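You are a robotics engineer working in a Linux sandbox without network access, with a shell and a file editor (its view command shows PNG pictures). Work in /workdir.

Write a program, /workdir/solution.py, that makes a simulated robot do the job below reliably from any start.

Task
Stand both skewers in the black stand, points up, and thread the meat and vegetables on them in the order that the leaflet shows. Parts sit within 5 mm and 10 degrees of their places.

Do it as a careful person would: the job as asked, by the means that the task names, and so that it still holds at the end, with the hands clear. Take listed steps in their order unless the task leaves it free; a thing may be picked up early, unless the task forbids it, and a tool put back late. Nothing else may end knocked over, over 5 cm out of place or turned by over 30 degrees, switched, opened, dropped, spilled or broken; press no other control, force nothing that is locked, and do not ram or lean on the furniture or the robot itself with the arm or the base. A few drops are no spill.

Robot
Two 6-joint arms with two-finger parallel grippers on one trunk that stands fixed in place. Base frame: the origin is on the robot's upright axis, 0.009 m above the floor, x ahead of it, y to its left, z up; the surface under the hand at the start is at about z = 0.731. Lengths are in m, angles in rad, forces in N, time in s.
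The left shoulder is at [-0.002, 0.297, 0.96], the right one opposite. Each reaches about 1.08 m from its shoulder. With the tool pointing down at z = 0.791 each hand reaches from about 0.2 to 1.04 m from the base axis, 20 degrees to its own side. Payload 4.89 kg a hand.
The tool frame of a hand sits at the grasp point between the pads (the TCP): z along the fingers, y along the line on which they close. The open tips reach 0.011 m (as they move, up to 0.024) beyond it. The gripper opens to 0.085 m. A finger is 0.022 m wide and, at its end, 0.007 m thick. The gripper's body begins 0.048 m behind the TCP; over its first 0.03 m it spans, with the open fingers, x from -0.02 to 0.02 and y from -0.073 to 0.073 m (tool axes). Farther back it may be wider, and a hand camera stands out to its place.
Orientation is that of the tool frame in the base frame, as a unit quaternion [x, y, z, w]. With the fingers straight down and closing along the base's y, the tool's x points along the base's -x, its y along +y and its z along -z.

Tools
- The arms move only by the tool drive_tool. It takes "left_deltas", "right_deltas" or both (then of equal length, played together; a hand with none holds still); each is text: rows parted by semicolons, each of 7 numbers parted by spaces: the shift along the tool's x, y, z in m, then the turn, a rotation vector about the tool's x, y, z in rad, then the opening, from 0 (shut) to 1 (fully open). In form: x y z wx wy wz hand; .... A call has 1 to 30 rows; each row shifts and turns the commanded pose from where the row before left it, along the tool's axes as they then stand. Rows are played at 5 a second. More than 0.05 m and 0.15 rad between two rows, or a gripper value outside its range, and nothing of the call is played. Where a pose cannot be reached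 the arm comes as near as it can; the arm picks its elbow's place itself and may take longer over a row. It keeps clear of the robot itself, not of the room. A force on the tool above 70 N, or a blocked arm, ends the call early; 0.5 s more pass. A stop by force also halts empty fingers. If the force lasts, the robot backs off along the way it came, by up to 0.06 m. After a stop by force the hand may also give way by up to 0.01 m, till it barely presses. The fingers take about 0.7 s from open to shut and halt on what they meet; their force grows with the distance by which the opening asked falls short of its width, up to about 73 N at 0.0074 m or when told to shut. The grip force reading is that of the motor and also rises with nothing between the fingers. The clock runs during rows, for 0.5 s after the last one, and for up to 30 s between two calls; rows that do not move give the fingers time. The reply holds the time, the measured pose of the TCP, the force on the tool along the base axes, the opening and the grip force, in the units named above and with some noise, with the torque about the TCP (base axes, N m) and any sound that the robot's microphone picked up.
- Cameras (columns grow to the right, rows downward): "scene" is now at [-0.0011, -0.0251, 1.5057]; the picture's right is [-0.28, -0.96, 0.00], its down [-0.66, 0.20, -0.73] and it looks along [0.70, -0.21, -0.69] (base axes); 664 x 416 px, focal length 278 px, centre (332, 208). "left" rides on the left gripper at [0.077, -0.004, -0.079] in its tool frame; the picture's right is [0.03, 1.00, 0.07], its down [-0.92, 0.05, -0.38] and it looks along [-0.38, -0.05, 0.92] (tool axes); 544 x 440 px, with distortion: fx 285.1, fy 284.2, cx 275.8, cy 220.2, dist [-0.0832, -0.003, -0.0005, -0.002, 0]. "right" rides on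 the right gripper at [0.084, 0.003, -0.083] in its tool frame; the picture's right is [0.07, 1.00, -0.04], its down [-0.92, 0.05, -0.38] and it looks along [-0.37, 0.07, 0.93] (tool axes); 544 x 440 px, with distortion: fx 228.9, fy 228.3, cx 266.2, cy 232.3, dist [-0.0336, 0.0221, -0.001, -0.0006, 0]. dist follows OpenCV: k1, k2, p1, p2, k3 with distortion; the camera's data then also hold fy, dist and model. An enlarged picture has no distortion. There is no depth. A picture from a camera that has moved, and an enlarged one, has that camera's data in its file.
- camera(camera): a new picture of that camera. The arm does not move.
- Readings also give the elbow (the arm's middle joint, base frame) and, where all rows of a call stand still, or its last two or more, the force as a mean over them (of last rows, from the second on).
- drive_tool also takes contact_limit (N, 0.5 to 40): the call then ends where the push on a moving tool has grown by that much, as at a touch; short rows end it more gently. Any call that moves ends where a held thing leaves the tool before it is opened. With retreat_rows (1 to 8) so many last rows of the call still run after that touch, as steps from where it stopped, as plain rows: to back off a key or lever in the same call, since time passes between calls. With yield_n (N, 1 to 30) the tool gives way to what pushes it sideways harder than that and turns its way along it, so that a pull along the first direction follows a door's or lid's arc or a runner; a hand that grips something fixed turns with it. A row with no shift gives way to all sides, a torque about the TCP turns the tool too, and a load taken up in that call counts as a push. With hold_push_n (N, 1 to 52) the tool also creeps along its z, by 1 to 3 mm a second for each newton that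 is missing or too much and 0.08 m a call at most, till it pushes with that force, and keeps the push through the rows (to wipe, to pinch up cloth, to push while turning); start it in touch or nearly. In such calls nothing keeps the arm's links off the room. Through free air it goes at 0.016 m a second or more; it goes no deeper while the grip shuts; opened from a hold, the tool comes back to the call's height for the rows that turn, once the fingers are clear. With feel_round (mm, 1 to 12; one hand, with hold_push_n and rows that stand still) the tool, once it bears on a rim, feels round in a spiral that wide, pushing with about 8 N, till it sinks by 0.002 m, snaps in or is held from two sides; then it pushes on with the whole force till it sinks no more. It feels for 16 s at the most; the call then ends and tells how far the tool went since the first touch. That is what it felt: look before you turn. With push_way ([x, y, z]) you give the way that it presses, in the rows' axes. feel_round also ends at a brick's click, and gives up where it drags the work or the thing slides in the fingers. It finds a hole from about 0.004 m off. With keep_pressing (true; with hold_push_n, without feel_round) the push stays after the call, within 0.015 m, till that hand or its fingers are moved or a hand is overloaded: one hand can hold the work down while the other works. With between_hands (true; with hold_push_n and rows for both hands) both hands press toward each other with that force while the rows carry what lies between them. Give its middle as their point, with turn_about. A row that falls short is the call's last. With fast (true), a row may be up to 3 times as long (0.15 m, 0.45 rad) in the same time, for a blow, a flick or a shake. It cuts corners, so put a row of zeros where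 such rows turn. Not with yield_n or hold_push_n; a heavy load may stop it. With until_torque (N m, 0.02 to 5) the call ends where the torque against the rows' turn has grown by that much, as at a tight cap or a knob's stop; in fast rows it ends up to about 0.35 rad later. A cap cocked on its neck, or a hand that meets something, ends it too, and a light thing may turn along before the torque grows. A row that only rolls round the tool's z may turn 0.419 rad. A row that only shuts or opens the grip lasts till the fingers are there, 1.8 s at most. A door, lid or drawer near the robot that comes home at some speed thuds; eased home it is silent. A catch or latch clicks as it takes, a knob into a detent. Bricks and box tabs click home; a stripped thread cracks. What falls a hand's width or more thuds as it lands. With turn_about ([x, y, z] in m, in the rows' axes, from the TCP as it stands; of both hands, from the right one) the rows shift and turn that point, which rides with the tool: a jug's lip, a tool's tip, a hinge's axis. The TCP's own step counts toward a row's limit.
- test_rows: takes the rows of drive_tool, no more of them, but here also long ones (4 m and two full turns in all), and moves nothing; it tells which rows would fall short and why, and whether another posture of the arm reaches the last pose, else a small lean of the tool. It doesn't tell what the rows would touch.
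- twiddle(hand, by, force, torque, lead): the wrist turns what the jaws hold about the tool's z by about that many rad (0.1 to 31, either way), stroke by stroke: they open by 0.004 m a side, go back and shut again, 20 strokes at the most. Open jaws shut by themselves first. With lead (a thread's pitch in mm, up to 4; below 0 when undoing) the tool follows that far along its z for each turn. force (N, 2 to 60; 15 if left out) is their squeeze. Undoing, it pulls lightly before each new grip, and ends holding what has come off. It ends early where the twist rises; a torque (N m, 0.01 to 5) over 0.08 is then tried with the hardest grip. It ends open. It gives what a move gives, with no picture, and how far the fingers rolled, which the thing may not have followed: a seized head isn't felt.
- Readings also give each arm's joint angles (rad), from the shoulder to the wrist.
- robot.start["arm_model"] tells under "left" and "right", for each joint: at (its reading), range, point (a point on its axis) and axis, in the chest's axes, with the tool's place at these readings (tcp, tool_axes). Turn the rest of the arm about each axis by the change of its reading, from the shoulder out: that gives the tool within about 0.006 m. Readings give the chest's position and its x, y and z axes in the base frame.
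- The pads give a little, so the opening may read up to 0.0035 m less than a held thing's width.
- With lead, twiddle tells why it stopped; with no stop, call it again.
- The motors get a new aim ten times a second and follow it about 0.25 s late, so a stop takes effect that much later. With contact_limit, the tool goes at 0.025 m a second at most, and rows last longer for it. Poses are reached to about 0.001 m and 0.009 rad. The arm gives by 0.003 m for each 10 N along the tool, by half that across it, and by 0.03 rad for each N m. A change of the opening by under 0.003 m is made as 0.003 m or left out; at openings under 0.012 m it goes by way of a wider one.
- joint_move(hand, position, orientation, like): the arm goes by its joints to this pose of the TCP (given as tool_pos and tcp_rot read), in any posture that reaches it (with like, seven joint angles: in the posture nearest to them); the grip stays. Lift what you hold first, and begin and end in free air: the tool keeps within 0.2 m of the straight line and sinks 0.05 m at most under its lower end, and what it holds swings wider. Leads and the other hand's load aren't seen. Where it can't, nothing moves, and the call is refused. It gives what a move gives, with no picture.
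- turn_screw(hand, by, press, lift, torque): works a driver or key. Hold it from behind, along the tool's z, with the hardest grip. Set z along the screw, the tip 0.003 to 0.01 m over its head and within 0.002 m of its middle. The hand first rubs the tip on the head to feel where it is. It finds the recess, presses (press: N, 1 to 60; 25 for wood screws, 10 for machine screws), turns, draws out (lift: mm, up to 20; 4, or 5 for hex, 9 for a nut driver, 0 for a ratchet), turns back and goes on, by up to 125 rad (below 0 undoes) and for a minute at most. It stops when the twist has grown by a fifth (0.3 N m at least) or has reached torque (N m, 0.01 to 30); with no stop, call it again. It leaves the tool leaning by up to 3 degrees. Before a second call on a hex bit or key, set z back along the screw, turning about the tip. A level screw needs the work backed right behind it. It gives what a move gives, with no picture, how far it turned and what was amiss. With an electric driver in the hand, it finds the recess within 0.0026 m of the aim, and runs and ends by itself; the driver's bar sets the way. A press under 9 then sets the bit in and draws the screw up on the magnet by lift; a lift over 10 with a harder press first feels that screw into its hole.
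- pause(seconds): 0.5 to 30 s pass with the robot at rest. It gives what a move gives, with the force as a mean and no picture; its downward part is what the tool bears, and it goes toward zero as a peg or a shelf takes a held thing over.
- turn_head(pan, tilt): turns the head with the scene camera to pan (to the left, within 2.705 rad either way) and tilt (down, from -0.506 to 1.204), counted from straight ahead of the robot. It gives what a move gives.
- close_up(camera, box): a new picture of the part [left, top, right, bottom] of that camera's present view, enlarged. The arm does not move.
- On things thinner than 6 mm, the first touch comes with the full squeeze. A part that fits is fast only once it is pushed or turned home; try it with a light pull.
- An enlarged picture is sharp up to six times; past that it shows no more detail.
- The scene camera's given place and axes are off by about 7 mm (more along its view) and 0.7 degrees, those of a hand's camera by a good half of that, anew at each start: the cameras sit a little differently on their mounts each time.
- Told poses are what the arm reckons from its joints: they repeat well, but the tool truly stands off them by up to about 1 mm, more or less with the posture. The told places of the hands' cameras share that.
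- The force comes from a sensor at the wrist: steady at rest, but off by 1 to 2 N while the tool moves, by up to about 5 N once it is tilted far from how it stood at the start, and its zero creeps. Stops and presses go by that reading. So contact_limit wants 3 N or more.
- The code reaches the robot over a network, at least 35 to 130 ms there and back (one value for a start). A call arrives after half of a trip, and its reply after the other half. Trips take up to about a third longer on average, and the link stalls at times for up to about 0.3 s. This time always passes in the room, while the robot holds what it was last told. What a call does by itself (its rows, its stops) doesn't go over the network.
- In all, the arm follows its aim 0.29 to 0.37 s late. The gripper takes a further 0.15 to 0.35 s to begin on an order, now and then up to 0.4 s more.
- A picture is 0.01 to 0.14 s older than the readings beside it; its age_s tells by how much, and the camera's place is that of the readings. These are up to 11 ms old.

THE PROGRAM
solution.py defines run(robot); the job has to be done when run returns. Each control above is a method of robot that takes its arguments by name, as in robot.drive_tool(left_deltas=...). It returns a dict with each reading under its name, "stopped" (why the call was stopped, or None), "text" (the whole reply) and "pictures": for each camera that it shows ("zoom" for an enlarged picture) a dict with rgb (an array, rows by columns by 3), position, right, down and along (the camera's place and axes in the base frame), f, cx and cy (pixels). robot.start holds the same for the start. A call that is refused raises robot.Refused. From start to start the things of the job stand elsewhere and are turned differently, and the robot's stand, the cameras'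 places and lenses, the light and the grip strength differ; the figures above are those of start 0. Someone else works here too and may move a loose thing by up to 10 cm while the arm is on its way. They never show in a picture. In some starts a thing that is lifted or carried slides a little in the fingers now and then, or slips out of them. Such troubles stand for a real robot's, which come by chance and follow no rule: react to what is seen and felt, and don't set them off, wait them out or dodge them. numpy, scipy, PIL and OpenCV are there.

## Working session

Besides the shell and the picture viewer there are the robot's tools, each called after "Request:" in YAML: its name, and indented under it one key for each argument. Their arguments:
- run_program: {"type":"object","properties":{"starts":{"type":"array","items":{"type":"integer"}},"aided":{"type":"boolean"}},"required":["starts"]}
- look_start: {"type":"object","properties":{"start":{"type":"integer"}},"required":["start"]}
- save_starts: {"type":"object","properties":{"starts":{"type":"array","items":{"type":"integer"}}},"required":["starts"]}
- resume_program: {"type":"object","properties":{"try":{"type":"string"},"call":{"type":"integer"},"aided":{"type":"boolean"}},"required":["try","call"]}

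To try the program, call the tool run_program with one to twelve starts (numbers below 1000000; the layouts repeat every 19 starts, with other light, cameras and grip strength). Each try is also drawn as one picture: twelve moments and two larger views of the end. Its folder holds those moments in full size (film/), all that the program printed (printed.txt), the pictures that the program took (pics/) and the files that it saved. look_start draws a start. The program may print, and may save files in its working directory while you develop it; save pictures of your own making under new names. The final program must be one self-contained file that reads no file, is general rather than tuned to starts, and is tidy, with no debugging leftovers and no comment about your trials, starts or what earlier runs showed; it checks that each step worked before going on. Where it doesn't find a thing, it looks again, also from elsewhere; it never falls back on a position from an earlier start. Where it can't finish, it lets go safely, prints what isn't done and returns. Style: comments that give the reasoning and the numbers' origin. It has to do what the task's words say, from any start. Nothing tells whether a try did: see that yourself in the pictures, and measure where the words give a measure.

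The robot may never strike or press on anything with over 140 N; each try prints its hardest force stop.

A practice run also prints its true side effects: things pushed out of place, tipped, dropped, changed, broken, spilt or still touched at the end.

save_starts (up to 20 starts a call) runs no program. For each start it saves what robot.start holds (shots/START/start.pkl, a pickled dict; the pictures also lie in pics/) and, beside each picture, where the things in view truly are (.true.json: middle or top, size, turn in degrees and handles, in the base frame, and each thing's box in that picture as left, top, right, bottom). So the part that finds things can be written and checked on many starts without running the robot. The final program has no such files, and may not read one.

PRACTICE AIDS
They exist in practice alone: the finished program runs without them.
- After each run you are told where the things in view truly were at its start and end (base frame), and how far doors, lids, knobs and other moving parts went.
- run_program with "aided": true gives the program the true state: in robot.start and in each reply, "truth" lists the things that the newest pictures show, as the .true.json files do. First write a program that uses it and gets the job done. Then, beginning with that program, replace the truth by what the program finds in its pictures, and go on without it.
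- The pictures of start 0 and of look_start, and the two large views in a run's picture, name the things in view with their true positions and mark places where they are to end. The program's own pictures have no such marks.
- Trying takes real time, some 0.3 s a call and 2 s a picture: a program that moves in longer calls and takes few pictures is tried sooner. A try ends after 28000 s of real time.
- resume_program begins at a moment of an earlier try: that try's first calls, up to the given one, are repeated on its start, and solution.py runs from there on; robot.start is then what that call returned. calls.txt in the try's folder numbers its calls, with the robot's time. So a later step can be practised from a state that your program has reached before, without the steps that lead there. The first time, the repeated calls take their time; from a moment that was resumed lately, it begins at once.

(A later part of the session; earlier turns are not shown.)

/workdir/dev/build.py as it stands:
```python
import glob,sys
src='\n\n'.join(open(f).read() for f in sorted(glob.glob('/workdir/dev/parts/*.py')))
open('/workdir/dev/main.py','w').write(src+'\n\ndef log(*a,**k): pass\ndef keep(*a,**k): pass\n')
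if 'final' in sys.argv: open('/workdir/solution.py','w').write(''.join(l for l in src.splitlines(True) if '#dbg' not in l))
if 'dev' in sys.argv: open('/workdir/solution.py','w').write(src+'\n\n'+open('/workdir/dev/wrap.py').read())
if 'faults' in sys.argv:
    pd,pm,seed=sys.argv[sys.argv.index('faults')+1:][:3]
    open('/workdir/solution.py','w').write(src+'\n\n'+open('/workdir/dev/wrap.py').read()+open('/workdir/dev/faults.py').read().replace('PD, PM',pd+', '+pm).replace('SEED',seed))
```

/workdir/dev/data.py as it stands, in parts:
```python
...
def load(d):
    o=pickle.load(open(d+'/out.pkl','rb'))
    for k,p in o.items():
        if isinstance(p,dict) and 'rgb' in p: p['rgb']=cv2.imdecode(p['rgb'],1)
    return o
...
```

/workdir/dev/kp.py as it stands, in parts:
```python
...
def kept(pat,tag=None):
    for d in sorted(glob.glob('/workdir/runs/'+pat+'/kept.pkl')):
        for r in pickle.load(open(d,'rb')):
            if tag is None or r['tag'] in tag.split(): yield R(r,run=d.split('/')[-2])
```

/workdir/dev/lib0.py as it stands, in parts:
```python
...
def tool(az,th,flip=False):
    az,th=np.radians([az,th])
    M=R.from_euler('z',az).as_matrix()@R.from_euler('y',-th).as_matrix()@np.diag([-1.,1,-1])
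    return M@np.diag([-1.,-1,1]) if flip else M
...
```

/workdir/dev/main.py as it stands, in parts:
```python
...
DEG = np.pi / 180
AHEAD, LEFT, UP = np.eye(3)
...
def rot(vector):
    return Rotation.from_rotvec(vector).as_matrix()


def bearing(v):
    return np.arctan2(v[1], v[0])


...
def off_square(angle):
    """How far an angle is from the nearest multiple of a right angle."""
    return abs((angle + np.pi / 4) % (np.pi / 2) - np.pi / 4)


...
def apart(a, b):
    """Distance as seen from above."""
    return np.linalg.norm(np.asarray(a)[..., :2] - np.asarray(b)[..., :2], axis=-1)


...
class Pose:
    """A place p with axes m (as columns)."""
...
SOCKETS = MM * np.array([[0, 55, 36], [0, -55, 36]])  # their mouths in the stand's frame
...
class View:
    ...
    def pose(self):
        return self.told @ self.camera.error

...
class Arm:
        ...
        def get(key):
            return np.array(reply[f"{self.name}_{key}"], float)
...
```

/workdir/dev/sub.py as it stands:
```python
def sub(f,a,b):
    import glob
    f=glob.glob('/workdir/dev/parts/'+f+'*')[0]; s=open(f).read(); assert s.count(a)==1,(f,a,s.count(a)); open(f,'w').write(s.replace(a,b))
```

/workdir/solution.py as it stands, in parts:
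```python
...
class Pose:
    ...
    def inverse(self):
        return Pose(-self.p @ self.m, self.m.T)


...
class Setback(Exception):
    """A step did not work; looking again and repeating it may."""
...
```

```bash
cd /workdir/dev && cat parts/40_fit.py parts/75_look.py; cat fin.py kp.py
```

```text
# ---------------------------------------------------------------- fitting shapes to pictures

def sample(image, pixels):
    """The image's values at a two-dimensional array of pixels."""
    pixels = np.asarray(pixels, np.float32)
    return cv2.remap(image, pixels[..., 0], pixels[..., 1], cv2.INTER_LINEAR, borderMode=cv2.BORDER_REPLICATE)


def outline(view, points, count):
    """Evenly spread points on the outline of a convex body, and its outward normals in the picture."""
    pixels = view.pixels(points)
    hull = cv2.convexHull(pixels.astype(np.float32), returnPoints=False)[:, 0]
    hull = np.append(hull, hull[0])
    sides = np.diff(pixels[hull], axis=0)
    run = np.append(0, np.cumsum(np.linalg.norm(sides, axis=1)))
    where = np.interp(np.linspace(0, run[-1], count, endpoint=False), run, np.arange(len(hull)))
    side, part = where.astype(int), (where % 1)[:, None]
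    return (1 - part) * points[hull[side]] + part * points[hull[side + 1]], unit(sides[side, ::-1] * [1, -1])


def edges_near(view, image, points, normals, reach):
    """How far out from each point the image falls most steeply, and by how much within 2 pixels."""
    scale, pixels = view.scale(points.mean(0)), view.pixels(points)
    half = max(int(2 * reach * scale), 4)
    offsets = np.arange(-half - 2, half + 3) / 2
    profiles = sample(image, pixels[:, None] + offsets[:, None] * normals[:, None])
    falls = profiles[:, :-4] - profiles[:, 4:]
    best = np.argmax((falls * (1 - 0.5 * np.linspace(-1, 1, 2 * half + 1) ** 2))[:, 1:-1], axis=1) + 1
    before, peak, after = (falls[np.arange(len(best)), best + i] for i in (-1, 0, 1))
    fine = np.clip((after - before) / np.maximum(2 * (2 * peak - before - after), 1e-9), -1, 1)
    return (best + fine - half) / 2 / scale, np.maximum(peak, 0) * view.shows(pixels, 2)


def fit_outline(shape, pose, sights, free, reach):
    """Move a convex shape till its outline lies on the edges of the pictures.

    sights are pairs of a view and an image that is about 1 higher on the thing than around it;
    free tells which of the shifts and turns (base axes) may change; reach is how far off the
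    pose may be. Gives the pose and the share of its outline in view that has an edge on it.
    """
    size = np.abs(shape).max()
    ways = np.diag([1, 1, 1] + [1 / size] * 3)[np.flatnonzero(free)]
    for span in [*np.geomspace(reach, 1.5 * MM, 6), 1.5 * MM]:
        slopes, gaps, trust, slack, shown = [], [], [], [], 0
        for view, image in sights:
            points, normals = outline(view, pose(shape), 72 if size < 0.05 else 160)
            shown += view.shows(view.pixels(points)).sum()
            gap, fall = edges_near(view, image, points, normals, span)
            moved = points + MM * (ways[:, None, :3] + np.cross(ways[:, None, 3:], points - pose.p))
            scale = view.scale(pose.p)
            slopes.append(((view.pixels(moved) - view.pixels(points)) * normals).sum(-1).T / (scale * MM))
            gaps.append(gap)
            trust.append(np.clip((fall - 0.08) / 0.12, 0, 1))
            slack.append(np.full(len(gap), np.hypot(0.6 * MM, 0.6 / scale)))  # the food is a little lumpy
        slopes, gaps, trust, slack = map(np.concatenate, (slopes, gaps, trust, slack))
        step = np.zeros(len(ways))
        for tolerance in (span, span / 2, span / 3, span / 3):
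            weighted = slopes.T * trust / (1 + ((gaps - slopes @ step) / tolerance) ** 2)
            step = np.linalg.solve(weighted @ slopes + 0.05 * np.eye(len(ways)), weighted @ gaps)
        move = step @ ways
        pose = Pose(pose.p + move[:3], rot(move[3:]) @ pose.m)
    return pose, float(trust @ np.exp(-0.5 * ((gaps - slopes @ step) / slack) ** 2)) / max(shown, 50)


def best_fit(shape, guesses, sights, free, reach):
    """The best of fit_outline from several guesses."""
    return max((fit_outline(shape, guess, sights, free, reach) for guess in guesses),
               key=lambda fit: fit[1], default=(None, 0.0))


def search_level(view, image, shape, z, turns, cell, count):
    """The likeliest poses of a convex shape at this height within reach, by the edges along its outline."""
    grid = np.stack(np.meshgrid(*(np.arange(*span, cell) for span in WITHIN_REACH), z, indexing="ij"), -1)[:, :, 0]
    seen = view.shows(view.pixels(grid))
    if seen.sum() < 100:
        return []
    crop = np.ix_(seen.any(1), seen.any(0))
    grid, seen = grid[crop], seen[crop]
    middle = grid[seen].mean(0)
    flat = sample(cv2.GaussianBlur(image, (0, 0), 0.5 * cell * view.scale(middle)), view.pixels(grid))
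    falls = -np.array(np.gradient(flat)) * seen
    pad = int(3 * np.abs(shape).max() / cell) + 2
    falls = np.pad(falls / (np.hypot(*falls) + 0.04), ((0, 0), (pad, pad), (pad, pad)))  # any clear edge counts 1
    scores = np.zeros((len(turns), *seen.shape), np.float32)
    for score, turn in zip(scores, turns):
        rim = view.on_level(view.pixels(outline(view, Pose(middle, turn)(shape), 32)[0]), z) - middle
        normals = unit(np.cross(np.roll(rim, -1, 0) - np.roll(rim, 1, 0), UP))
        normals = (normals * np.sign((normals * rim).sum()) / len(rim)).astype(np.float32)
        for (i, j), normal in zip(np.clip(np.rint(rim[:, :2] / cell).astype(int) + pad, 0, 2 * pad), normals):
            window = falls[:, i:i + seen.shape[0], j:j + seen.shape[1]]
            score += window[0] * normal[0] + window[1] * normal[1]
    best = scores.max(0)
    peaks = np.argwhere((best == cv2.dilate(best, np.ones((9, 9)))) & (best > 0.25))
    peaks = sorted(map(tuple, peaks), key=lambda peak: -best[peak])[:count]
    return [Pose(grid[i, j], turns[scores[:, i, j].argmax()]) for i, j in peaks]


def spins(period, step):
    return [rot(UP * angle * DEG) for angle in np.arange(-period / 2, period / 2, step)]


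def pattern(*radii):
    """Level shifts to try: none, then six on each ring."""
    return np.array([0 * UP] + [radius * spin[0] for radius in radii for spin in spins(360, 60)])
# ---------------------------------------------------------------- looking about

# The views for setting a hand's camera right. They see the same place with different parts of the
# picture and rolled both ways, which tells a shift of the camera from a turn. In degrees: heading,
# tilt and roll of the line of sight, how far the camera is turned from it, and then the distance.
SETTING_VIEWS = ((-30, 55, 0, 30, 20, 0.7), (0, 40, -70, -30, 20, 0.38), (0, 40, -70, 30, -25, 0.38),
                 (-30, 40, -140, -30, 20, 0.45), (30, 25, -140, -30, -25, 0.38), (30, 55, 0, -30, 20, 0.7),
                 (0, 40, 70, 30, 20, 0.38), (0, 40, 70, -30, -25, 0.38), (-30, 25, 140, 30, -25, 0.38))
CAMERA_PITCH = 22 * DEG  # a hand's camera looks toward the fingers by this much
MIDDLE = np.mean(WITHIN_REACH, axis=1)


class Lookout:
    """The robot, and the ways in which it keeps its picture of the table up to date."""

    def __init__(self, robot):
        self.robot = robot
        self.arms = [Arm(robot, "right"), Arm(robot, "left")]
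        self.head = Camera(robot, "scene")
        self.table = Table()

    def rise(self, arm, height=TRAVEL):
        if arm.aim.p[2] < self.table.z + height - 0.01:
            arm.move(arm.above(arm.aim, self.table.z + height), step=0.02)

    def park(self, but=None):
        """Take the hands up, and out of the head's view and each other's way."""
        for arm in self.arms:
            home = Pose(np.array([0.4, 0.55, 1.1] if arm.side > 0 else [0.32, -0.8, 1.1]), hand_axes(0, 0, 0))
            if arm is not but and apart(arm.aim.p, home.p) > 0.01:
                self.rise(arm)
                arm.swing(home)

    def views_from_above(self, place, radius):
        """Two pictures of a place by the nearer hand's camera, the second from 0.16 m nearer."""
        arm = min(self.arms, key=lambda arm: apart(arm.base, place))
        over = at_height(place, self.table.z + TRAVEL)
        for drawn_in, degrees in itertools.product((0, 0.08, 0.16), (10, 30)):
            heading = bearing(place - arm.base) - arm.side * degrees * DEG  # straight out, the wrist is at its stop
            poses = [Pose(over - (drawn_in + back) * level(heading), hand_axes(heading, FOOD_TILT))
                     for back in (0.16, 0)]
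            if arm.reaches(*poses):
                self.park(but=arm)
                for pose in poses:
                    arm.swing(pose)
                    arm.jaws(arm.FULLY_OPEN)
                    yield arm.camera.look(place, radius)
                return

    def views_of_all(self):
        for y in np.arange(WITHIN_REACH[1][0] + 0.2, WITHIN_REACH[1][1] - 0.1, 0.2):
            yield from self.views_from_above(np.array([MIDDLE[0], y, self.table.z]), 0.25)

    def locate_stand(self, views):
        """Take the stand's pose from the view that shows it best; no more are taken after a clear one."""
        table, stand, best = self.table, None, 0.35  # the hand may hide more than half of it
        last_seen = table.plates.get(STAND)
        for view in views:
            for pose, fit in find_plate(view, STAND, table.z, last_seen):
                # The fingers are black too, so a fit counts 0.1 less for each 0.1 m that the stand would have moved.
                fit -= apart(pose.p, (last_seen or pose).p)
                if fit > best:
                    stand, best = pose, fit
            if stand: log('stand by', view.camera.name, best, (stand.p - (last_seen or stand).p) / MM, truth=('stand', stand.p + UP * 0.018))  #dbg
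            if best > 0.55:
                break
        if not stand:
            raise Setback("the stand is not in sight")
        table.plates[STAND] = stand
        return stand

    def check_stand(self, arm):
        """Measure the stand with the hand that is to work on it, so that this arm's errors cancel."""
        old = self.table.plates[STAND]
        close = arm.camera.look(old.p, 0.14)
        new = self.locate_stand([self.head.look(old.p, 0.25), close])
        if apart(old(SOCKETS), new(SOCKETS)).max() > 10 * MM:
            raise Setback("the stand has been moved")
        self.table.plates[STAND] = fit_outline(STAND.shape, new, [close.sight(STAND.tint)], SLIDE_AND_SPIN, 5 * MM)[0]
        keep('stand', view=close, old=old, new=new, stand=self.table.plates[STAND])  #dbg
        log('stand by hand', fit_outline(STAND.shape, new, [close.sight(STAND.tint)], SLIDE_AND_SPIN, 5 * MM)[1], truth=('stand', self.table.plates[STAND].p + UP * 0.018))  #dbg

    def setting_views(self, arm):
        target = self.table.plates[STAND].p + [0.15, 0.12 * arm.side, 0.09]  # between stand and leaflets
        self.park(but=arm)
        for heading, tilt, roll, aside, down, distance in SETTING_VIEWS:
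            sight = hand_axes(bearing(target - arm.base) - arm.side * heading * DEG, tilt * DEG, -arm.side * roll * DEG)
            axes = sight @ rot(AHEAD * arm.side * aside * DEG) @ rot(LEFT * (CAMERA_PITCH + down * DEG))
            pose = pose_with(axes, arm.camera.mount.p, target - distance * sight[:, 2])
            with contextlib.suppress(Setback):  # some may be out of reach; the others suffice
                arm.swing(pose)
                arm.move(pose)  # so that it stands quite still
                yield arm.camera.look(target, 0.2)

    def get_ready(self):
        """Try the grippers, set the cameras right, and measure the table's height and where the leaflets stand."""
        table = self.table
        self.park()
        for arm in self.arms:
            arm.jaws(0, rest=8)
            arm.strength = arm.feel()[0]
            arm.jaws(arm.FULLY_OPEN)
        self.robot.turn_head(pan=-0.2, tilt=0.75)  # toward MIDDLE
        stand = self.locate_stand(itertools.chain([self.head.look([*MIDDLE, table.z], 1)], self.views_of_all()))
        self.park()
        views = [self.head.look(stand.p - 0.08 * AHEAD, 0.2), self.head.look(stand.p + [0.17, 0, 0.13], 0.28)]
        hand_views = [view for arm in self.arms for view in self.setting_views(arm)]
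        pairs = matched_features(views + hand_views)
        if len(pairs) < 10:
            raise Setback("the cameras see too little to be set right")
        correct_cameras(views + hand_views, pairs)
        sights = [view.sight(STAND.tint) for view in hand_views]
        stand, fit = fit_outline(STAND.shape, self.locate_stand(views), sights, (1, 1, 1, 0, 0, 1), 25 * MM)
        log('ready', fit, stand.p, len(pairs), len(hand_views), [a.strength for a in self.arms], [c.error.p / MM for c in (self.head, *(a.camera for a in self.arms))], truth=('stand', stand.p + UP * 0.018))  #dbg
        if fit < 0.5:
            raise Setback("the cameras do not agree on where the stand is")
        table.plates[STAND], table.z = stand, stand.p[2]
        table.trace_leaflets(pairs)

    def survey(self, thorough):
        """Look over the whole table, since things may have been moved; if thorough, with the hands' cameras too."""
        table = self.table
        self.park()
        wide = self.head.look([*MIDDLE, table.z], 0.38)
        views = [self.head.look([MIDDLE[0], MIDDLE[1] + aside, table.z], 0.2) for aside in (0.45, 0, -0.45)]
        if thorough:
            views += self.views_of_all()
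            self.park()
        stand = self.locate_stand([wide, *views])
        table.note_plates(wide, (REST, LARGE_BOARD, SMALL_BOARD))
        close = self.head.look(stand.p + 0.1 * UP, 0.13)
        table.note_stacks(close)
        table.note_skewers(views)
        table.note_pieces(views, fallen_too=thorough)
        keep('survey', wide=wide, parts=views, table=table, stack=close)  #dbg
import pickle,glob,sys,numpy as np
from main import *
for d in sorted(glob.glob('../runs/'+sys.argv[1]+'/trace.pkl')):
    tr=pickle.load(open(d,'rb')); T=max([r['truth'] for r in tr[-8:] if r.get('truth')],key=len,default=None)
    if not T: print(d[8:20],'no truth'); continue
    S=next(t for t in T if 'stand' in t['name']); P=Pose(np.array(S['centre'])-.018*UP,rot(UP*(S['yaw']%180-90)*DEG)); s=d[8:20]
    for side in SIDES:
        so=P(SOCKETS[side]); L=sorted([t for t in T if apart(t['centre'],so)<.02 and 'skewer' not in t['name']],key=lambda t:t['centre'][2]); z=so[2]+GUARD[1]; E=[]
        ok=len(L)==5 and all(k.name in t['name'] for k,t in zip(RECIPES[side],L))
        for k,t in zip(RECIPES[side],L): E.append((apart(t['centre'],so)/MM,(t['centre'][2]-z-k.height/2)/MM,min(t['tilt'],180-t['tilt']))); z+=k.height
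        s+=' | %s xy %.1f z %.1f tilt %d'%('ok' if ok else 'BAD%d'%len(L),*np.abs(E or [[0,0,0]]).max(0))
        if side==0: s+=' yaw '+str([int((t['yaw']-S['yaw']+45)%90-45) for t in L[1:4]])
    print(s)
from off import *
def back(v):
    if isinstance(v,list): return [back(x) for x in v]
    if not isinstance(v,dict) or '_' not in v: return v
    k=v['_']
    if k=='pose': return Pose(v['p'],v['m'])
    if k=='piece': return Piece(KN[v['kind']],back(v['pose']),v['score'])
    if k=='view':
        m=v['m']; w=View(Cam(v['cam']),dict(rgb=cv2.imdecode(v['rgb'],1),position=v['p'],right=m[:,0],down=m[:,1],along=m[:,2],f=v['f'],cx=v['c'][0]+.5,cy=v['c'][1]+.5)); w.truth=v['truth']; return w
    if k=='table':
        t=Table(); t.z=v['z']; t.plates={p:back(x) for p,x in zip((STAND,REST,LARGE_BOARD,SMALL_BOARD),v['plates']) if x}; t.leaflet_feet=v['feet']; t.skewers=back(v['skewers']); t.pieces=back(v['pieces']); t.stacks={s:list(RECIPES[s][:n]) for s,n in v['stacks'].items()}; return t
KN={k.name:k for k in KINDS}
class R(dict):
    def __getattr__(s,k): s[k]=back(s[k]); return s[k]
def kept(pat,tag=None):
    for d in sorted(glob.glob('/workdir/runs/'+pat+'/kept.pkl')):
        for r in pickle.load(open(d,'rb')):
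            if tag is None or r['tag'] in tag.split(): yield R(r,run=d.split('/')[-2])
```

```bash
cd /workdir/dev && cat wrap.py; cat tr3.py; ls ../runs | tail -14
```

```text
# ======== dev wrapper
import pickle, time, traceback
np.set_printoptions(precision=3, suppress=True, linewidth=200)
_S = dict(t=0, truth=[], kept=[], seen=[], out=None, tools={})
def _fmt(v):
    if isinstance(v, (float, np.floating)): return '%.3g' % v
    if isinstance(v, np.ndarray): return str(v.round(1 if np.abs(v).max() > 1.5 else 3))
    if isinstance(v, (list, tuple)): return '(' + ' '.join(map(_fmt, v)) + ')'
    return str(v)
def log(*a, truth=None):
    s = ''
    if truth:
        c = [t for t in _S['truth'] if truth[0] in t['name']]
        if c:
            t = min(c, key=lambda t: np.linalg.norm(truth[1] - t['centre'])); s = '| err %s tilt %s' % (((truth[1] - t['centre']) / MM).round(1), t.get('tilt'))
    line = ' '.join(['%6.1f' % _S['t'], *map(_fmt, a), s])
    if _S['out'] is None: _S['out'] = open('log.txt', 'w')
    print(line, file=_S['out'], flush=True)
    if str(a[0]).startswith('!'): print(line[:110])
def _plain(v):
    if isinstance(v, View): return dict(_='view', rgb=cv2.imencode('.png', v.rgb)[1], p=v.pose.p, m=v.pose.m, f=v.f, c=v.centre, cam=v.camera.name, truth=getattr(v, 'truth', None))
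    if isinstance(v, Pose): return dict(_='pose', p=v.p.copy(), m=v.m.copy())
    if isinstance(v, Piece): return dict(_='piece', kind=v.kind.name, pose=_plain(v.pose), score=v.score)
    if isinstance(v, Table): return dict(_='table', z=v.z, plates=[_plain(v.plates.get(p)) for p in (STAND, REST, LARGE_BOARD, SMALL_BOARD)], feet=v.leaflet_feet, skewers=_plain(getattr(v, 'skewers', [])), pieces=_plain(v.pieces), stacks={k: len(s) for k, s in v.stacks.items()})
    if isinstance(v, (list, tuple)): return [_plain(x) for x in v]
    return v
def keep(tag, **k): _S['kept'].append(dict(tag=tag, t=_S['t'], **{n: _plain(v) for n, v in k.items()}))
_init = View.__init__
def _init2(self, *a): _init(self, *a); self.truth = _S['truth']
View.__init__ = _init2
_run = run
def _fault(robot, name, k): pass
def run(robot):
    trace = []
    class Spy:
        start = robot.start; Refused = robot.Refused
        def __getattr__(s, name):
            def call(**k):
                _fault(robot, name, k)
                r = getattr(robot, name)(**k)
                _S['t'] = r.get('time_s', _S['t'])
                if name in ('close_up', 'camera'): _S['truth'] = r.get('truth') or []
                trace.append(dict(call=name, t=_S['t'], args=k, **{n: v for n, v in r.items() if n not in ('pictures', 'text')}))
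                extra = [l[:130] for l in r['text'].split('\n') if l and not l.startswith(('left', 'right', 'chest', 'head', 'time')) and 'changed by as much' not in l]
                if extra and name != 'close_up': log('   >', name, *extra)
                return r
            return call
    t0 = time.time()
    try: _run(Spy())
    except Exception: print(traceback.format_exc()[-700:])
    log('! end; real', time.time() - t0, 'cpu', time.process_time())
    pickle.dump(_S['kept'], open('kept.pkl', 'wb'))
    pickle.dump(trace, open('trace.pkl', 'wb'))
# in-hand slides from truth: max change of the held thing in the tool frame between pinch/shut and seated/inserted
import pickle,glob,sys,numpy as np
from scipy.spatial.transform import Rotation as Ro
for d in sorted(glob.glob('../runs/'+sys.argv[1])):
    try: T=pickle.load(open(d+'/trace.pkl','rb')); L=open(d+'/log.txt').read().split('\n')
    except Exception: continue
    print(d.split('start')[1],end=': '); t0=None
    for i,l in enumerate(L):
        w=l.split()
        if len(w)<3: continue
        if w[1]=='inspect': cur=w[2]
        if w[1]=='last': arm=w[3]
        if w[1]=='plane' and w[2]!='scene': arm=w[2]; cur='steel'
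        if w[1] in('pinched','shut'): t0=float(w[0]); F=w[4] if w[1]=='pinched' else w[3]
        if w[1] in('seated','inserted','!') and t0:
            out=[]; c0=None
            for r in T:
                if t0-.05<=r['t']<=float(w[0])+.05 and arm+'_tool_pos' in r:
                    p=np.array(r[arm+'_tool_pos']); m=Ro.from_quat(r[arm+'_tcp_rot']).as_matrix()
                    c=sorted([t for t in r.get('truth') or [] if cur in t['name']],key=lambda t:np.linalg.norm(t['centre']-p))
                    if not c: continue
                    c=(c[0]['centre']-p)@m*1000
                    if c0 is None: c0=c
                    else: out.append(np.linalg.norm(c-c0))
            if out and max(out)>3: print(cur[:3],'t%d'%t0,F,'/'.join('%.0f'%o for o in out),end='; ')
            t0=None
    print()
043_start423
044_start423
045_start494
045_start495
045_start497
045_start499
045_start501
045_start502
045_start505
045_start508
045_start509
045_start510
045_start511
045_start512
```

```bash
cd /workdir/dev && cat > sp1.py <<'EOF'
from kp import *
import sys
def sq(a): return (a/DEG+45)%90-45
last=None
for r in kept(sys.argv[1],'sight'):
    if r['kind'] not in('lamb','pepper'): continue
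    T=[t for t in (r.view.truth or []) if r['kind'] in t['name']]
    if not T: continue
    held=r.tool@r.grip
    t=min(T,key=lambda t:np.linalg.norm(t['centre']-held.p))
    if np.linalg.norm(t['centre']-held.p)>.02: continue
    y=bearing(r.tool.m[:,1])
    key=(r['run'],t['name'])
    if key!=last: print('\n',r['run'][9:],t['name'][:12],end=' ')
    last=key
    print('| g %.0f f %.0f T %.0f'%(sq(bearing(held.m[:,0])-y),sq(bearing(r.pose.m[:,0])-y),sq(t['yaw']*DEG-y)),end=' ')
EOF
python sp1.py '045*'
```

```text
 494 lamb cube | g 0 f -0 T 0 | g 0 f -0 T 0 | g 0 f -0 T 0 | g 0 f -0 T 0 
 494 green pepper | g 40 f 42 T 41 | g 40 f 42 T 41 | g 40 f 42 T 40 | g 40 f 42 T 40 
 494 lamb cube | g 0 f -1 T 0 | g 0 f -1 T 0 | g 0 f -1 T 0 | g 0 f -1 T 0 
 495 lamb cube | g -0 f 4 T -0 | g -0 f 4 T 0 | g -0 f 4 T 0 | g -0 f 4 T 0 
 495 green pepper | g 0 f 1 T 1 | g 0 f 1 T 1 | g 0 f 1 T 1 | g 0 f 1 T 1 
 495 lamb cube | g -19 f -12 T -13 | g -19 f -12 T -13 | g -20 f -13 T -12 | g -20 f -13 T -12 
 497 lamb cube | g -0 f -1 T 1 | g -0 f -1 T 1 | g -0 f -1 T 1 | g -0 f -1 T 1 
 497 green pepper | g -0 f -1 T -1 | g -0 f -1 T -1 | g -0 f -1 T -1 | g -0 f -1 T -1 
 497 lamb cube | g -10 f -10 T -8 | g -10 f -10 T -7 | g -10 f -10 T -7 | g -10 f -10 T -8 
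 499 lamb cube | g -0 f -2 T -0 | g -0 f -2 T -0 | g -0 f -2 T 0 | g -0 f -2 T 0 
 499 green pepper | g -30 f -29 T -30 | g -30 f -29 T -30 | g -30 f -29 T -31 | g -30 f -29 T -31 
 499 lamb cube | g -10 f -11 T -12 | g -10 f -11 T -12 | g -10 f -11 T -11 | g -10 f -11 T -11 
 501 lamb cube | g -10 f -5 T -9 | g -10 f -5 T -9 | g -10 f -5 T -9 | g -10 f -5 T -9 
 501 green pepper | g 10 f 4 T 5 | g 10 f 4 T 5 | g 10 f 4 T 6 | g 10 f 4 T 6 
 501 lamb cube | g -10 f -6 T -7 | g -10 f -6 T -7 | g -10 f -6 T -6 | g -10 f -6 T -6 
 502 lamb cube | g -0 f 4 T -0 | g -0 f 4 T -0 | g -0 f 4 T -0 | g -0 f 4 T -0 
 502 green pepper | g 30 f 28 T 30 | g 30 f 28 T 30 | g 30 f 28 T 30 | g 30 f 28 T 30 
 502 lamb cube | g -0 f -1 T 1 | g -0 f -1 T 1 | g -0 f -1 T 0 | g -0 f -1 T 0 
 505 lamb cube | g -20 f -15 T -14 | g -20 f -15 T -14 | g -20 f -15 T -14 | g -20 f -15 T -14 
 505 green pepper | g -7 f -10 T 1 | g -7 f -20 T 1 | g 0 f 0 T -4 | g 0 f 0 T -4 
 505 lamb cube | g -0 f 1 T 1 | g -0 f 1 T 1 | g -0 f 1 T 1 | g -0 f 1 T 1 
 508 lamb cube | g -10 f -10 T -8 | g -10 f -10 T -8 | g -10 f -10 T -8 | g -10 f -10 T -8 
 508 green pepper | g 10 f 8 T 10 | g 10 f 8 T 10 | g 10 f 8 T 10 | g 10 f 8 T 10 
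 508 lamb cube | g -20 f -20 T -19 | g -20 f -20 T -19 | g -20 f -20 T -20 | g -20 f -20 T -20 
 509 lamb cube | g -20 f -20 T -18 | g -20 f -20 T -18 | g -20 f -20 T -18 | g -20 f -20 T -18 
 509 green pepper | g 30 f 26 T 29 | g 30 f 26 T 29 | g 30 f 26 T 29 | g 30 f 26 T 29 
 509 lamb cube | g 0 f -1 T -1 | g 0 f -1 T -1 | g 0 f -1 T -0 | g 0 f -1 T -1 
 510 lamb cube | g -10 f -9 T -10 | g -10 f -9 T -10 | g -10 f -9 T -9 | g -10 f -9 T -9 
 510 green pepper | g -0 f -3 T -2 | g -0 f -3 T -2 | g -0 f -3 T -2 | g -0 f -3 T -2 
 510 lamb cube | g 0 f 2 T 3 | g 0 f 2 T 3 | g 0 f 2 T 3 | g 0 f 2 T 3 
 511 lamb cube | g 10 f 12 T 11 | g 10 f 12 T 11 | g 10 f 12 T 10 | g 10 f 12 T 10 
 511 green pepper | g 10 f 11 T 8 | g 10 f 11 T 8 | g 10 f 11 T 8 | g 10 f 11 T 8 
 511 lamb cube | g 10 f 8 T 11 | g 10 f 8 T 11 | g 10 f 8 T 12 | g 10 f 8 T 12 
 512 lamb cube | g -10 f -11 T -7 | g -10 f -11 T -7 | g -10 f -11 T -6 | g -10 f -11 T -6 
 512 green pepper | g -20 f -25 T -19 | g -20 f -25 T -19 | g -20 f -25 T -19 | g -20 f -25 T -19 
 512 lamb cube | g 10 f 5 T 5 | g 10 f 5 T 5 | g 10 f 5 T 6 | g 10 f 5 T 6 
```

```bash
cd /workdir/dev && cat > sp2.py <<'EOF'
import pickle,glob,sys,numpy as np
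from main import *
for d in sorted(glob.glob('../runs/'+sys.argv[1]+'/trace.pkl')):
    tr=pickle.load(open(d,'rb')); H={}
    for r in tr:
        T=r.get('truth') or []
        S=next((t for t in T if 'stand' in t['name']),None)
        if not S: continue
        P=Pose(np.array(S['centre'])-.018*UP,rot(UP*(S['yaw']%180-90)*DEG)); so=P(SOCKETS[0])
        L=sorted([t for t in T if apart(t['centre'],so)<.005 and t['centre'][2]<so[2]+.21 and ('lamb' in t['name'] or 'pepper' in t['name'])],key=lambda t:t['centre'][2])
        if L and 'lamb' not in L[0]['name']: continue
        for i,t in enumerate(L):
            y=round((t['yaw']-S['yaw']+45)%90-45); h=H.setdefault(i,[])
            if not h or abs(h[-1][1]-y)>1: h.append((round(r['t']),y,r['call'][:5]))
    print(d[17:20],H)
EOF
python sp2.py '045*'
```

```text
494 {0: [(648, 0, 'drive')], 1: [(978, 0, 'drive')], 2: [(1252, 0, 'drive')]}
495 {0: [(748, 1, 'drive')], 1: [(1136, 2, 'drive')], 2: [(1647, 9, 'drive')]}
497 {0: [(641, -5, 'drive')], 1: [(966, -1, 'drive')], 2: [(1283, 2, 'drive')]}
499 {0: [(677, 1, 'drive')], 1: [(944, 0, 'drive')], 2: [(1257, -11, 'drive')]}
501 {0: [(838, 1, 'drive')], 1: [(1127, -5, 'drive')], 2: [(1517, 3, 'drive')]}
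502 {0: [(712, 0, 'drive')], 1: [(956, 0, 'drive')], 2: [(1308, 0, 'drive')]}
505 {0: [(806, 6, 'drive')], 1: [(1139, -4, 'drive'), (1150, -2, 'drive')], 2: [(1493, 1, 'drive')]}
508 {0: [(661, 2, 'drive')], 1: [(897, 0, 'drive')], 2: [(1201, 1, 'drive')]}
509 {0: [(732, 1, 'drive')], 1: [(995, -2, 'drive')], 2: [(1350, -1, 'drive')]}
510 {0: [(634, 6, 'drive')], 1: [(933, -2, 'drive')], 2: [(1208, 3, 'drive')]}
511 {0: [(620, 1, 'drive')], 1: [(918, -2, 'drive')], 2: [(1255, 2, 'drive')]}
512 {0: [(867, 9, 'drive')], 1: [(1210, 1, 'drive')], 2: [(1698, -4, 'drive')]}
```

```bash
cd /workdir/dev && cat yw.py; cat sub.py; grep -n "last look\|inspect" ../runs/045_start499/log.txt | cut -c1-150; grep -n -B8 -A6 "SETBACK" ../runs/045_start495/log.txt | cut -c1-170
```

```text
from kp import *
from pl1 import arms
import os,main
if not os.path.exists('yw.pkl'):
    C=[];seen=set()
    for d in sorted(glob.glob('../runs/03[569]*')+glob.glob('../runs/040*')):
        n=int(d.split('start')[1])
        if n%19 in seen: continue
        seen.add(n%19)
        for r in pickle.load(open(d+'/kept.pkl','rb')):
            if r['tag']=='survey': T=r['table']
            if r['tag']=='inspect' and r['piece']['score']>.45 and len(T['stacks'])==2: C.append(dict(run=n,table=T,piece=r['piece']))
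    pickle.dump(C,open('yw.pkl','wb'))
C=[R(r) for r in pickle.load(open('yw.pkl','rb'))]
last=None;t0=time.time()
for r in C:
    p=r.table.settled(r.piece)
    if not p.kind.square: continue
    if r['run']!=last: print(); print(r['run'],end=' '); last=r['run']
    h=best_hold(r.table,arms,p,0)
    if not h: print('[detour]',end=' '); continue
    g=upright_grip(h.pose,p.pose); w=way_onto_skewer(r.table,h,0,p.kind,g); n=bearing(r.table.plates[STAND].m[:,0])
    y=((bearing((w.pose@g).m[:,0])-n)/DEG+45)%90-45; hd=(bearing(w.pose.axis)-n)/DEG
    print('[%s %s yaw%4.0f head%4.0f c%3.0f%s]'%(p.kind.name[0],h.arm.name[0],y,hd,h.cost,' W' if w.winding!=h.winding else '  '),end=' ')
print(time.time()-t0)
def sub(f,a,b):
    import glob
    f=glob.glob('/workdir/dev/parts/'+f+'*')[0]; s=open(f).read(); assert s.count(a)==1,(f,a,s.count(a)); open(f,'w').write(s.replace(a,b))
47: 231.9 inspect onion 0.953 onion 0.909 [0.037 0.015 0.999] | err [0.6 1.1 0.1] tilt 0
48: 243.3 last look right 0.214 -15 0.972 [ 0.375 -0.826  0.   ] | err [ 0.9  0.2 -0.7] tilt 0
98: 376.8 inspect aubergine 0.731 aubergine 0.789 [0.04  0.014 0.999] | err [0.3 0.8 0. ] tilt 0
99: 388.5 last look right 0.217 -25 0.881 [ 0.003 -0.626  0.   ] | err [ 0.3  0.2 -0.7] tilt 0
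152: 529.6 inspect lamb 0.836 lamb 0.707 [-0.011 -0.     1.   ] | err [-0.5  1.  -0.5] tilt 0
153: 543.3 last look right 3.92 -0.836 0.805 [ 1.188 -0.573  0.   ] | err [ 0.7  0.4 -0.7] tilt 0
202: 705.6 inspect kofte 0.932 kofte 0.815 [-0.012 -0.021  1.   ] | err [-1.1  0.3  0.3] tilt 0
203: 716.7 last look left 0.343 25 0.806 [ 0.705 -0.124  0.   ] | err [-0.4  0.2 -0.7] tilt 0
246: 856.9 inspect pepper 0.876 pepper 0.833 [-0.002  0.005  1.   ] | err [-0.   0.9  1. ] tilt 0
247: 862.2 last look right 3.77 47.2 0.786 [ 0.33  -0.115  0.   ] | err [ 0.3  0.8 -0.7] tilt 0
286: 975.5 inspect aubergine 0.717 aubergine 0.742 [-0.014 -0.09   0.996] | err [ 0.1  1.3 -0.7] tilt 0
287: 986.8 last look right 0.295 -25 0.815 [-0.1 -1.7  0. ] | err [ 0.1 -0.4 -0.7] tilt 0
340:1129.6 inspect lamb 0.649 lamb 0.749 [ 0.349 -0.054  0.936] | err [-0.4  0.6  0.3] tilt 22
341:1141.5 last look right 8.67 -3.66 0.735 [ 0.762 -0.309  0.   ] | err [ 0.4  0.3 -1.2] tilt 22
384:1283.8 inspect kofte 0.877 kofte 0.86 [ 0.014 -0.017  1.   ] | err [-1.4  0.7 -0.5] tilt 0
385:1296.4 last look right 0.234 15 0.837 [ 0.762 -0.355  0.   ] | err [-0.7  0.4 -0.7] tilt 0
438:1445.0 inspect tomato 0.938 tomato 0.958 [-0.022 -0.006  1.   ] | err [ 0.4  1.1 -0.4] tilt 0
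439:1456.2 last look right 0.253 -35 0.963 [-0.434 -0.68   0.   ] | err [-0.1  0.4 -0.7] tilt 0
496:1631.5 inspect tomato 0.894 tomato 0.91 [-0.019 -0.008  1.   ] | err [ 0.9  1.2 -0.5] tilt 0
497:1642.9 last look right 0.25 -25 0.982 [ 0.068 -0.703  0.   ] | err [ 1.   0.5 -0.7] tilt 0
396-1371.8 in hand [-0.    -0.002 -0.   ] 1.38 2.4 | err [-0.6 -1.9 -1.3] tilt 0
397-1375.7   sight 0.933 [-1.2  1.7 -7.6] 
398-1375.7 in hand [-0.    -0.076 -0.009] 1.32 2.4 | err [-0.8 -2.2 -1.9] tilt 0
399-1384.7 seated [ 0.793  0.565 -1.226] [ 0.3  2.3 -0.2] 2.6 
400-1395.1 stand by scene 0.808 [-0.4    0.544  0.   ] | err [-1.6 -0.5 -1.3] tilt 0
401-1395.1 stack 0 3 (0.893 2.44e-14) 
402-1395.1 stack 1 3 (0.601 1.21e-05) 
403-1405.9 inspect lamb 0.633 kofte 0.827 [ 0.026 -0.018  1.   ] | err [-192.4  -88.2   -7.2] tilt 23
404:1405.9 ! SETBACK thread_next (0) no lamb is where one seemed to be 
405-1415.9 stand by scene 0.81 [0.1   0.081 0.   ] | err [-1.5 -0.4 -1.3] tilt 0
406-1415.9 stack 0 3 (0.888 6.5e-14) 
407-1415.9 stack 1 3 (0.604 0.000129) 
408-1426.9 inspect lamb 0.524 lamb 0.798 [ 0.016 -0.368  0.93 ] | err [-0.5 -0.2 -0.3] tilt 23
409-1433.5 last look left 7.13 -86.3 0.709 [0.397 0.483 0.   ] | err [-0.1  0.3 -2.3] tilt 23
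410-1441.2   feel (0.2 0) 
```

```bash
cd /workdir/dev && python build.py dev >/dev/null; python yw.py > /tmp/a.txt; python - <<'EOF'
from sub import sub
sub('70',"""            way.cost += max(off_square(bearing(way.pose.m @ grip.m[:, 0]) - normal) / DEG - 2, 0)
""","""            way.cost += (off_square(bearing(way.pose.m @ grip.m[:, 0]) - normal) / (2.5 * DEG)) ** 2
""")
EOF
python build.py dev >/dev/null; python yw.py > /tmp/b.txt; paste -d'\n' /tmp/a.txt /tmp/b.txt | uniq; python build.py final
```

```text
300 [l r yaw   0 head  -0 c  3  ] [p r yaw   0 head -30 c  4  ] [l r yaw   0 head   0 c  0  ] 
301 [l r yaw   5 head  15 c  3  ] [p l yaw   0 head   0 c  1  ] [l l yaw  -0 head  -0 c  1  ] 
301 [l r yaw   0 head  20 c  6  ] [p l yaw   0 head   0 c  1  ] [l l yaw  -0 head  -0 c  1  ] 
302 [l r yaw  -0 head -10 c  7  ] [p l yaw  -0 head -10 c  3  ] [l r yaw   0 head -10 c  3  ] 
303 [l r yaw   5 head  15 c  3  ] [p r yaw   0 head  40 c  5  ] [l r yaw   0 head -10 c  4  ] 
303 [l r yaw   0 head -20 c  6  ] [p r yaw   0 head  40 c  5  ] [l r yaw   0 head -10 c  4  ] 
304 [l r yaw   0 head  -0 c  1  ] [p r yaw   0 head -40 c  5  ] [l l yaw  -0 head   0 c  0  ] 
305 [l r yaw   0 head   0 c  0  ] [p r yaw  -0 head  -0 c  0  ] [l l yaw   0 head   0 c  5 W] 
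307 [l l yaw   0 head -80 c  3  ] [p l yaw  -0 head   0 c  0  ] [l r yaw  -5 head  -5 c  1  ] 
307 [l l yaw   0 head -80 c  3  ] [p l yaw  -0 head   0 c  0  ] [l r yaw   0 head -10 c  4  ] 
308 [l r yaw  -0 head  -0 c  1  ] [p r yaw   0 head   0 c  3  ] [l r yaw   0 head   0 c  0  ] 
309 [l r yaw   0 head   0 c  4  ] [p r yaw  -0 head  30 c  4  ] [l r yaw -10 head   0 c  9  ] [l l yaw   0 head  20 c 14  ] 
309 [l r yaw   0 head   0 c  4  ] [p r yaw  -0 head  30 c  4  ] [l l yaw  -0 head -10 c  8 W] [l l yaw   0 head  20 c 14  ] 
310 [l l yaw  -5 head -15 c  3  ] [p r yaw   0 head   0 c  1  ] [l l yaw   0 head  10 c  4  ] [l l yaw   0 head  10 c  4  ] [l l yaw   0 head  10 c  4  ] 
310 [l l yaw  -0 head -20 c  6  ] [p r yaw   0 head   0 c  1  ] [l l yaw   0 head  10 c  4  ] [l l yaw   0 head  10 c  4  ] [l l yaw   0 head  10 c  4  ] 
311 [l r yaw   0 head  10 c  7  ] [p r yaw   0 head   0 c  0  ] [l l yaw   0 head  10 c  3  ] 
313 [l l yaw   0 head -10 c  5  ] [p r yaw   0 head  20 c  3  ] [l r yaw  -0 head -10 c  4  ] 
106 [l l yaw   0 head  20 c  6  ] [p l yaw   0 head   0 c  7 W] [l l yaw   0 head   0 c  1  ] 
306 [l r yaw   0 head -10 c  5  ] [p r yaw  -0 head  20 c  2  ] [l l yaw   0 head   0 c  0  ] 
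312 [l l yaw   0 head  -0 c  1  ] [p r yaw   0 head  60 c  4  ] [l r yaw   0 head   0 c  2  ] 
314 [l r yaw   0 head   0 c  0  ] [p r yaw   0 head  30 c  4  ] [l r yaw  -0 head   0 c  1  ] 
316 [l r yaw   0 head   0 c  0  ] [p r yaw   0 head -10 c  1  ] [l l yaw   5 head   5 c  0  ] 
316 [l r yaw   0 head   0 c  0  ] [p r yaw   0 head -10 c  1  ] [l l yaw   0 head  10 c  3  ] 
317 [l l yaw   0 head -20 c  6  ] [p r yaw  -0 head  -0 c  1  ] [l r yaw   0 head   0 c  1  ] 
318 [l r yaw   0 head  20 c  6  ] [p r yaw   0 head -10 c  1  ] [l l yaw  -0 head  10 c  3  ] 43.418943881988525
318 [l r yaw   0 head  20 c  6  ] [p r yaw   0 head -10 c  1  ] [l l yaw  -0 head  10 c  3  ] 42.72425055503845
```

```bash
cd /workdir/dev && python - <<'EOF'
from sub import sub
sub('70',"(2.5 * DEG)) ** 2","(3 * DEG)) ** 2")
sub('78',"""            raise Setback(f"the {kind.name} is not well between the fingers")
""","""            raise Setback(f"the {kind.name} is not well between the fingers")
        # The pads turn a square piece by a few degrees. The picture errs by as much, so half of what it shows counts.
        self.grip.m = self.grip.m @ rot(UP * bearing(self.last_seen.m[:, 0] @ self.grip.m) / 2)
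""")
EOF
python build.py dev >/dev/null; python yw.py > /tmp/b.txt; diff /tmp/a.txt /tmp/b.txt
cat > sp3.py <<'EOF'
from kp import *
import sys
last=None
for r in kept(sys.argv[1],'sight'):
    key=(r['run'],r['kind'])
    if key==last: continue
    last=key
    seen=r.tool.inverse()@r.pose
    a=bearing(seen.m[:,0]@r.grip.m)/DEG
    if abs(a)>.01: print(r['run'][9:],r['kind'][:3],'%.0f'%a,end='; ')
EOF
python sp3.py '04[05]*'; python build.py final; awk 'length>120' ../solution.py
```

```text
10c10
< 309 [l r yaw   0 head   0 c  4  ] [p r yaw  -0 head  30 c  4  ] [l r yaw -10 head   0 c  9  ] [l l yaw   0 head  20 c 14  ] 
---
> 309 [l r yaw   0 head   0 c  4  ] [p r yaw  -0 head  30 c  4  ] [l l yaw  -5 head -35 c 13  ] [l l yaw   0 head  20 c 14  ] 
20c20
< 318 [l r yaw   0 head  20 c  6  ] [p r yaw   0 head -10 c  1  ] [l l yaw  -0 head  10 c  3  ] 43.418943881988525
---
> 318 [l r yaw   0 head  20 c  6  ] [p r yaw   0 head -10 c  1  ] [l l yaw  -0 head  10 c  3  ] 42.592286825180054
407 lam 0; 407 pep -1; 409 lam 1; 409 pep -1; 409 lam 2; 410 lam 0; 410 pep 2; 410 lam 4; 411 lam -1; 411 pep -6; 411 lam -1; 412 lam -0; 412 pep 2; 412 lam -1; 413 lam -1; 413 pep -3; 413 lam -1; 414 lam -1; 414 pep 1; 414 lam -0; 494 lam -0; 494 pep 2; 494 lam -1; 495 lam 4; 495 pep 1; 495 lam 7; 497 lam -1; 497 pep -1; 497 lam 0; 499 lam -2; 499 pep 1; 499 lam -1; 501 lam 5; 501 pep -6; 501 lam 4; 502 lam 4; 502 pep -1; 502 lam -1; 505 lam 5; 505 lam 1; 508 lam 0; 508 pep -2; 508 lam 0; 509 lam -0; 509 pep -4; 509 lam -1; 510 lam 1; 510 pep -3; 510 lam 2; 511 lam 2; 511 pep 1; 511 lam -2; 512 lam -1; 512 pep -5; 512 lam -5; 
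```

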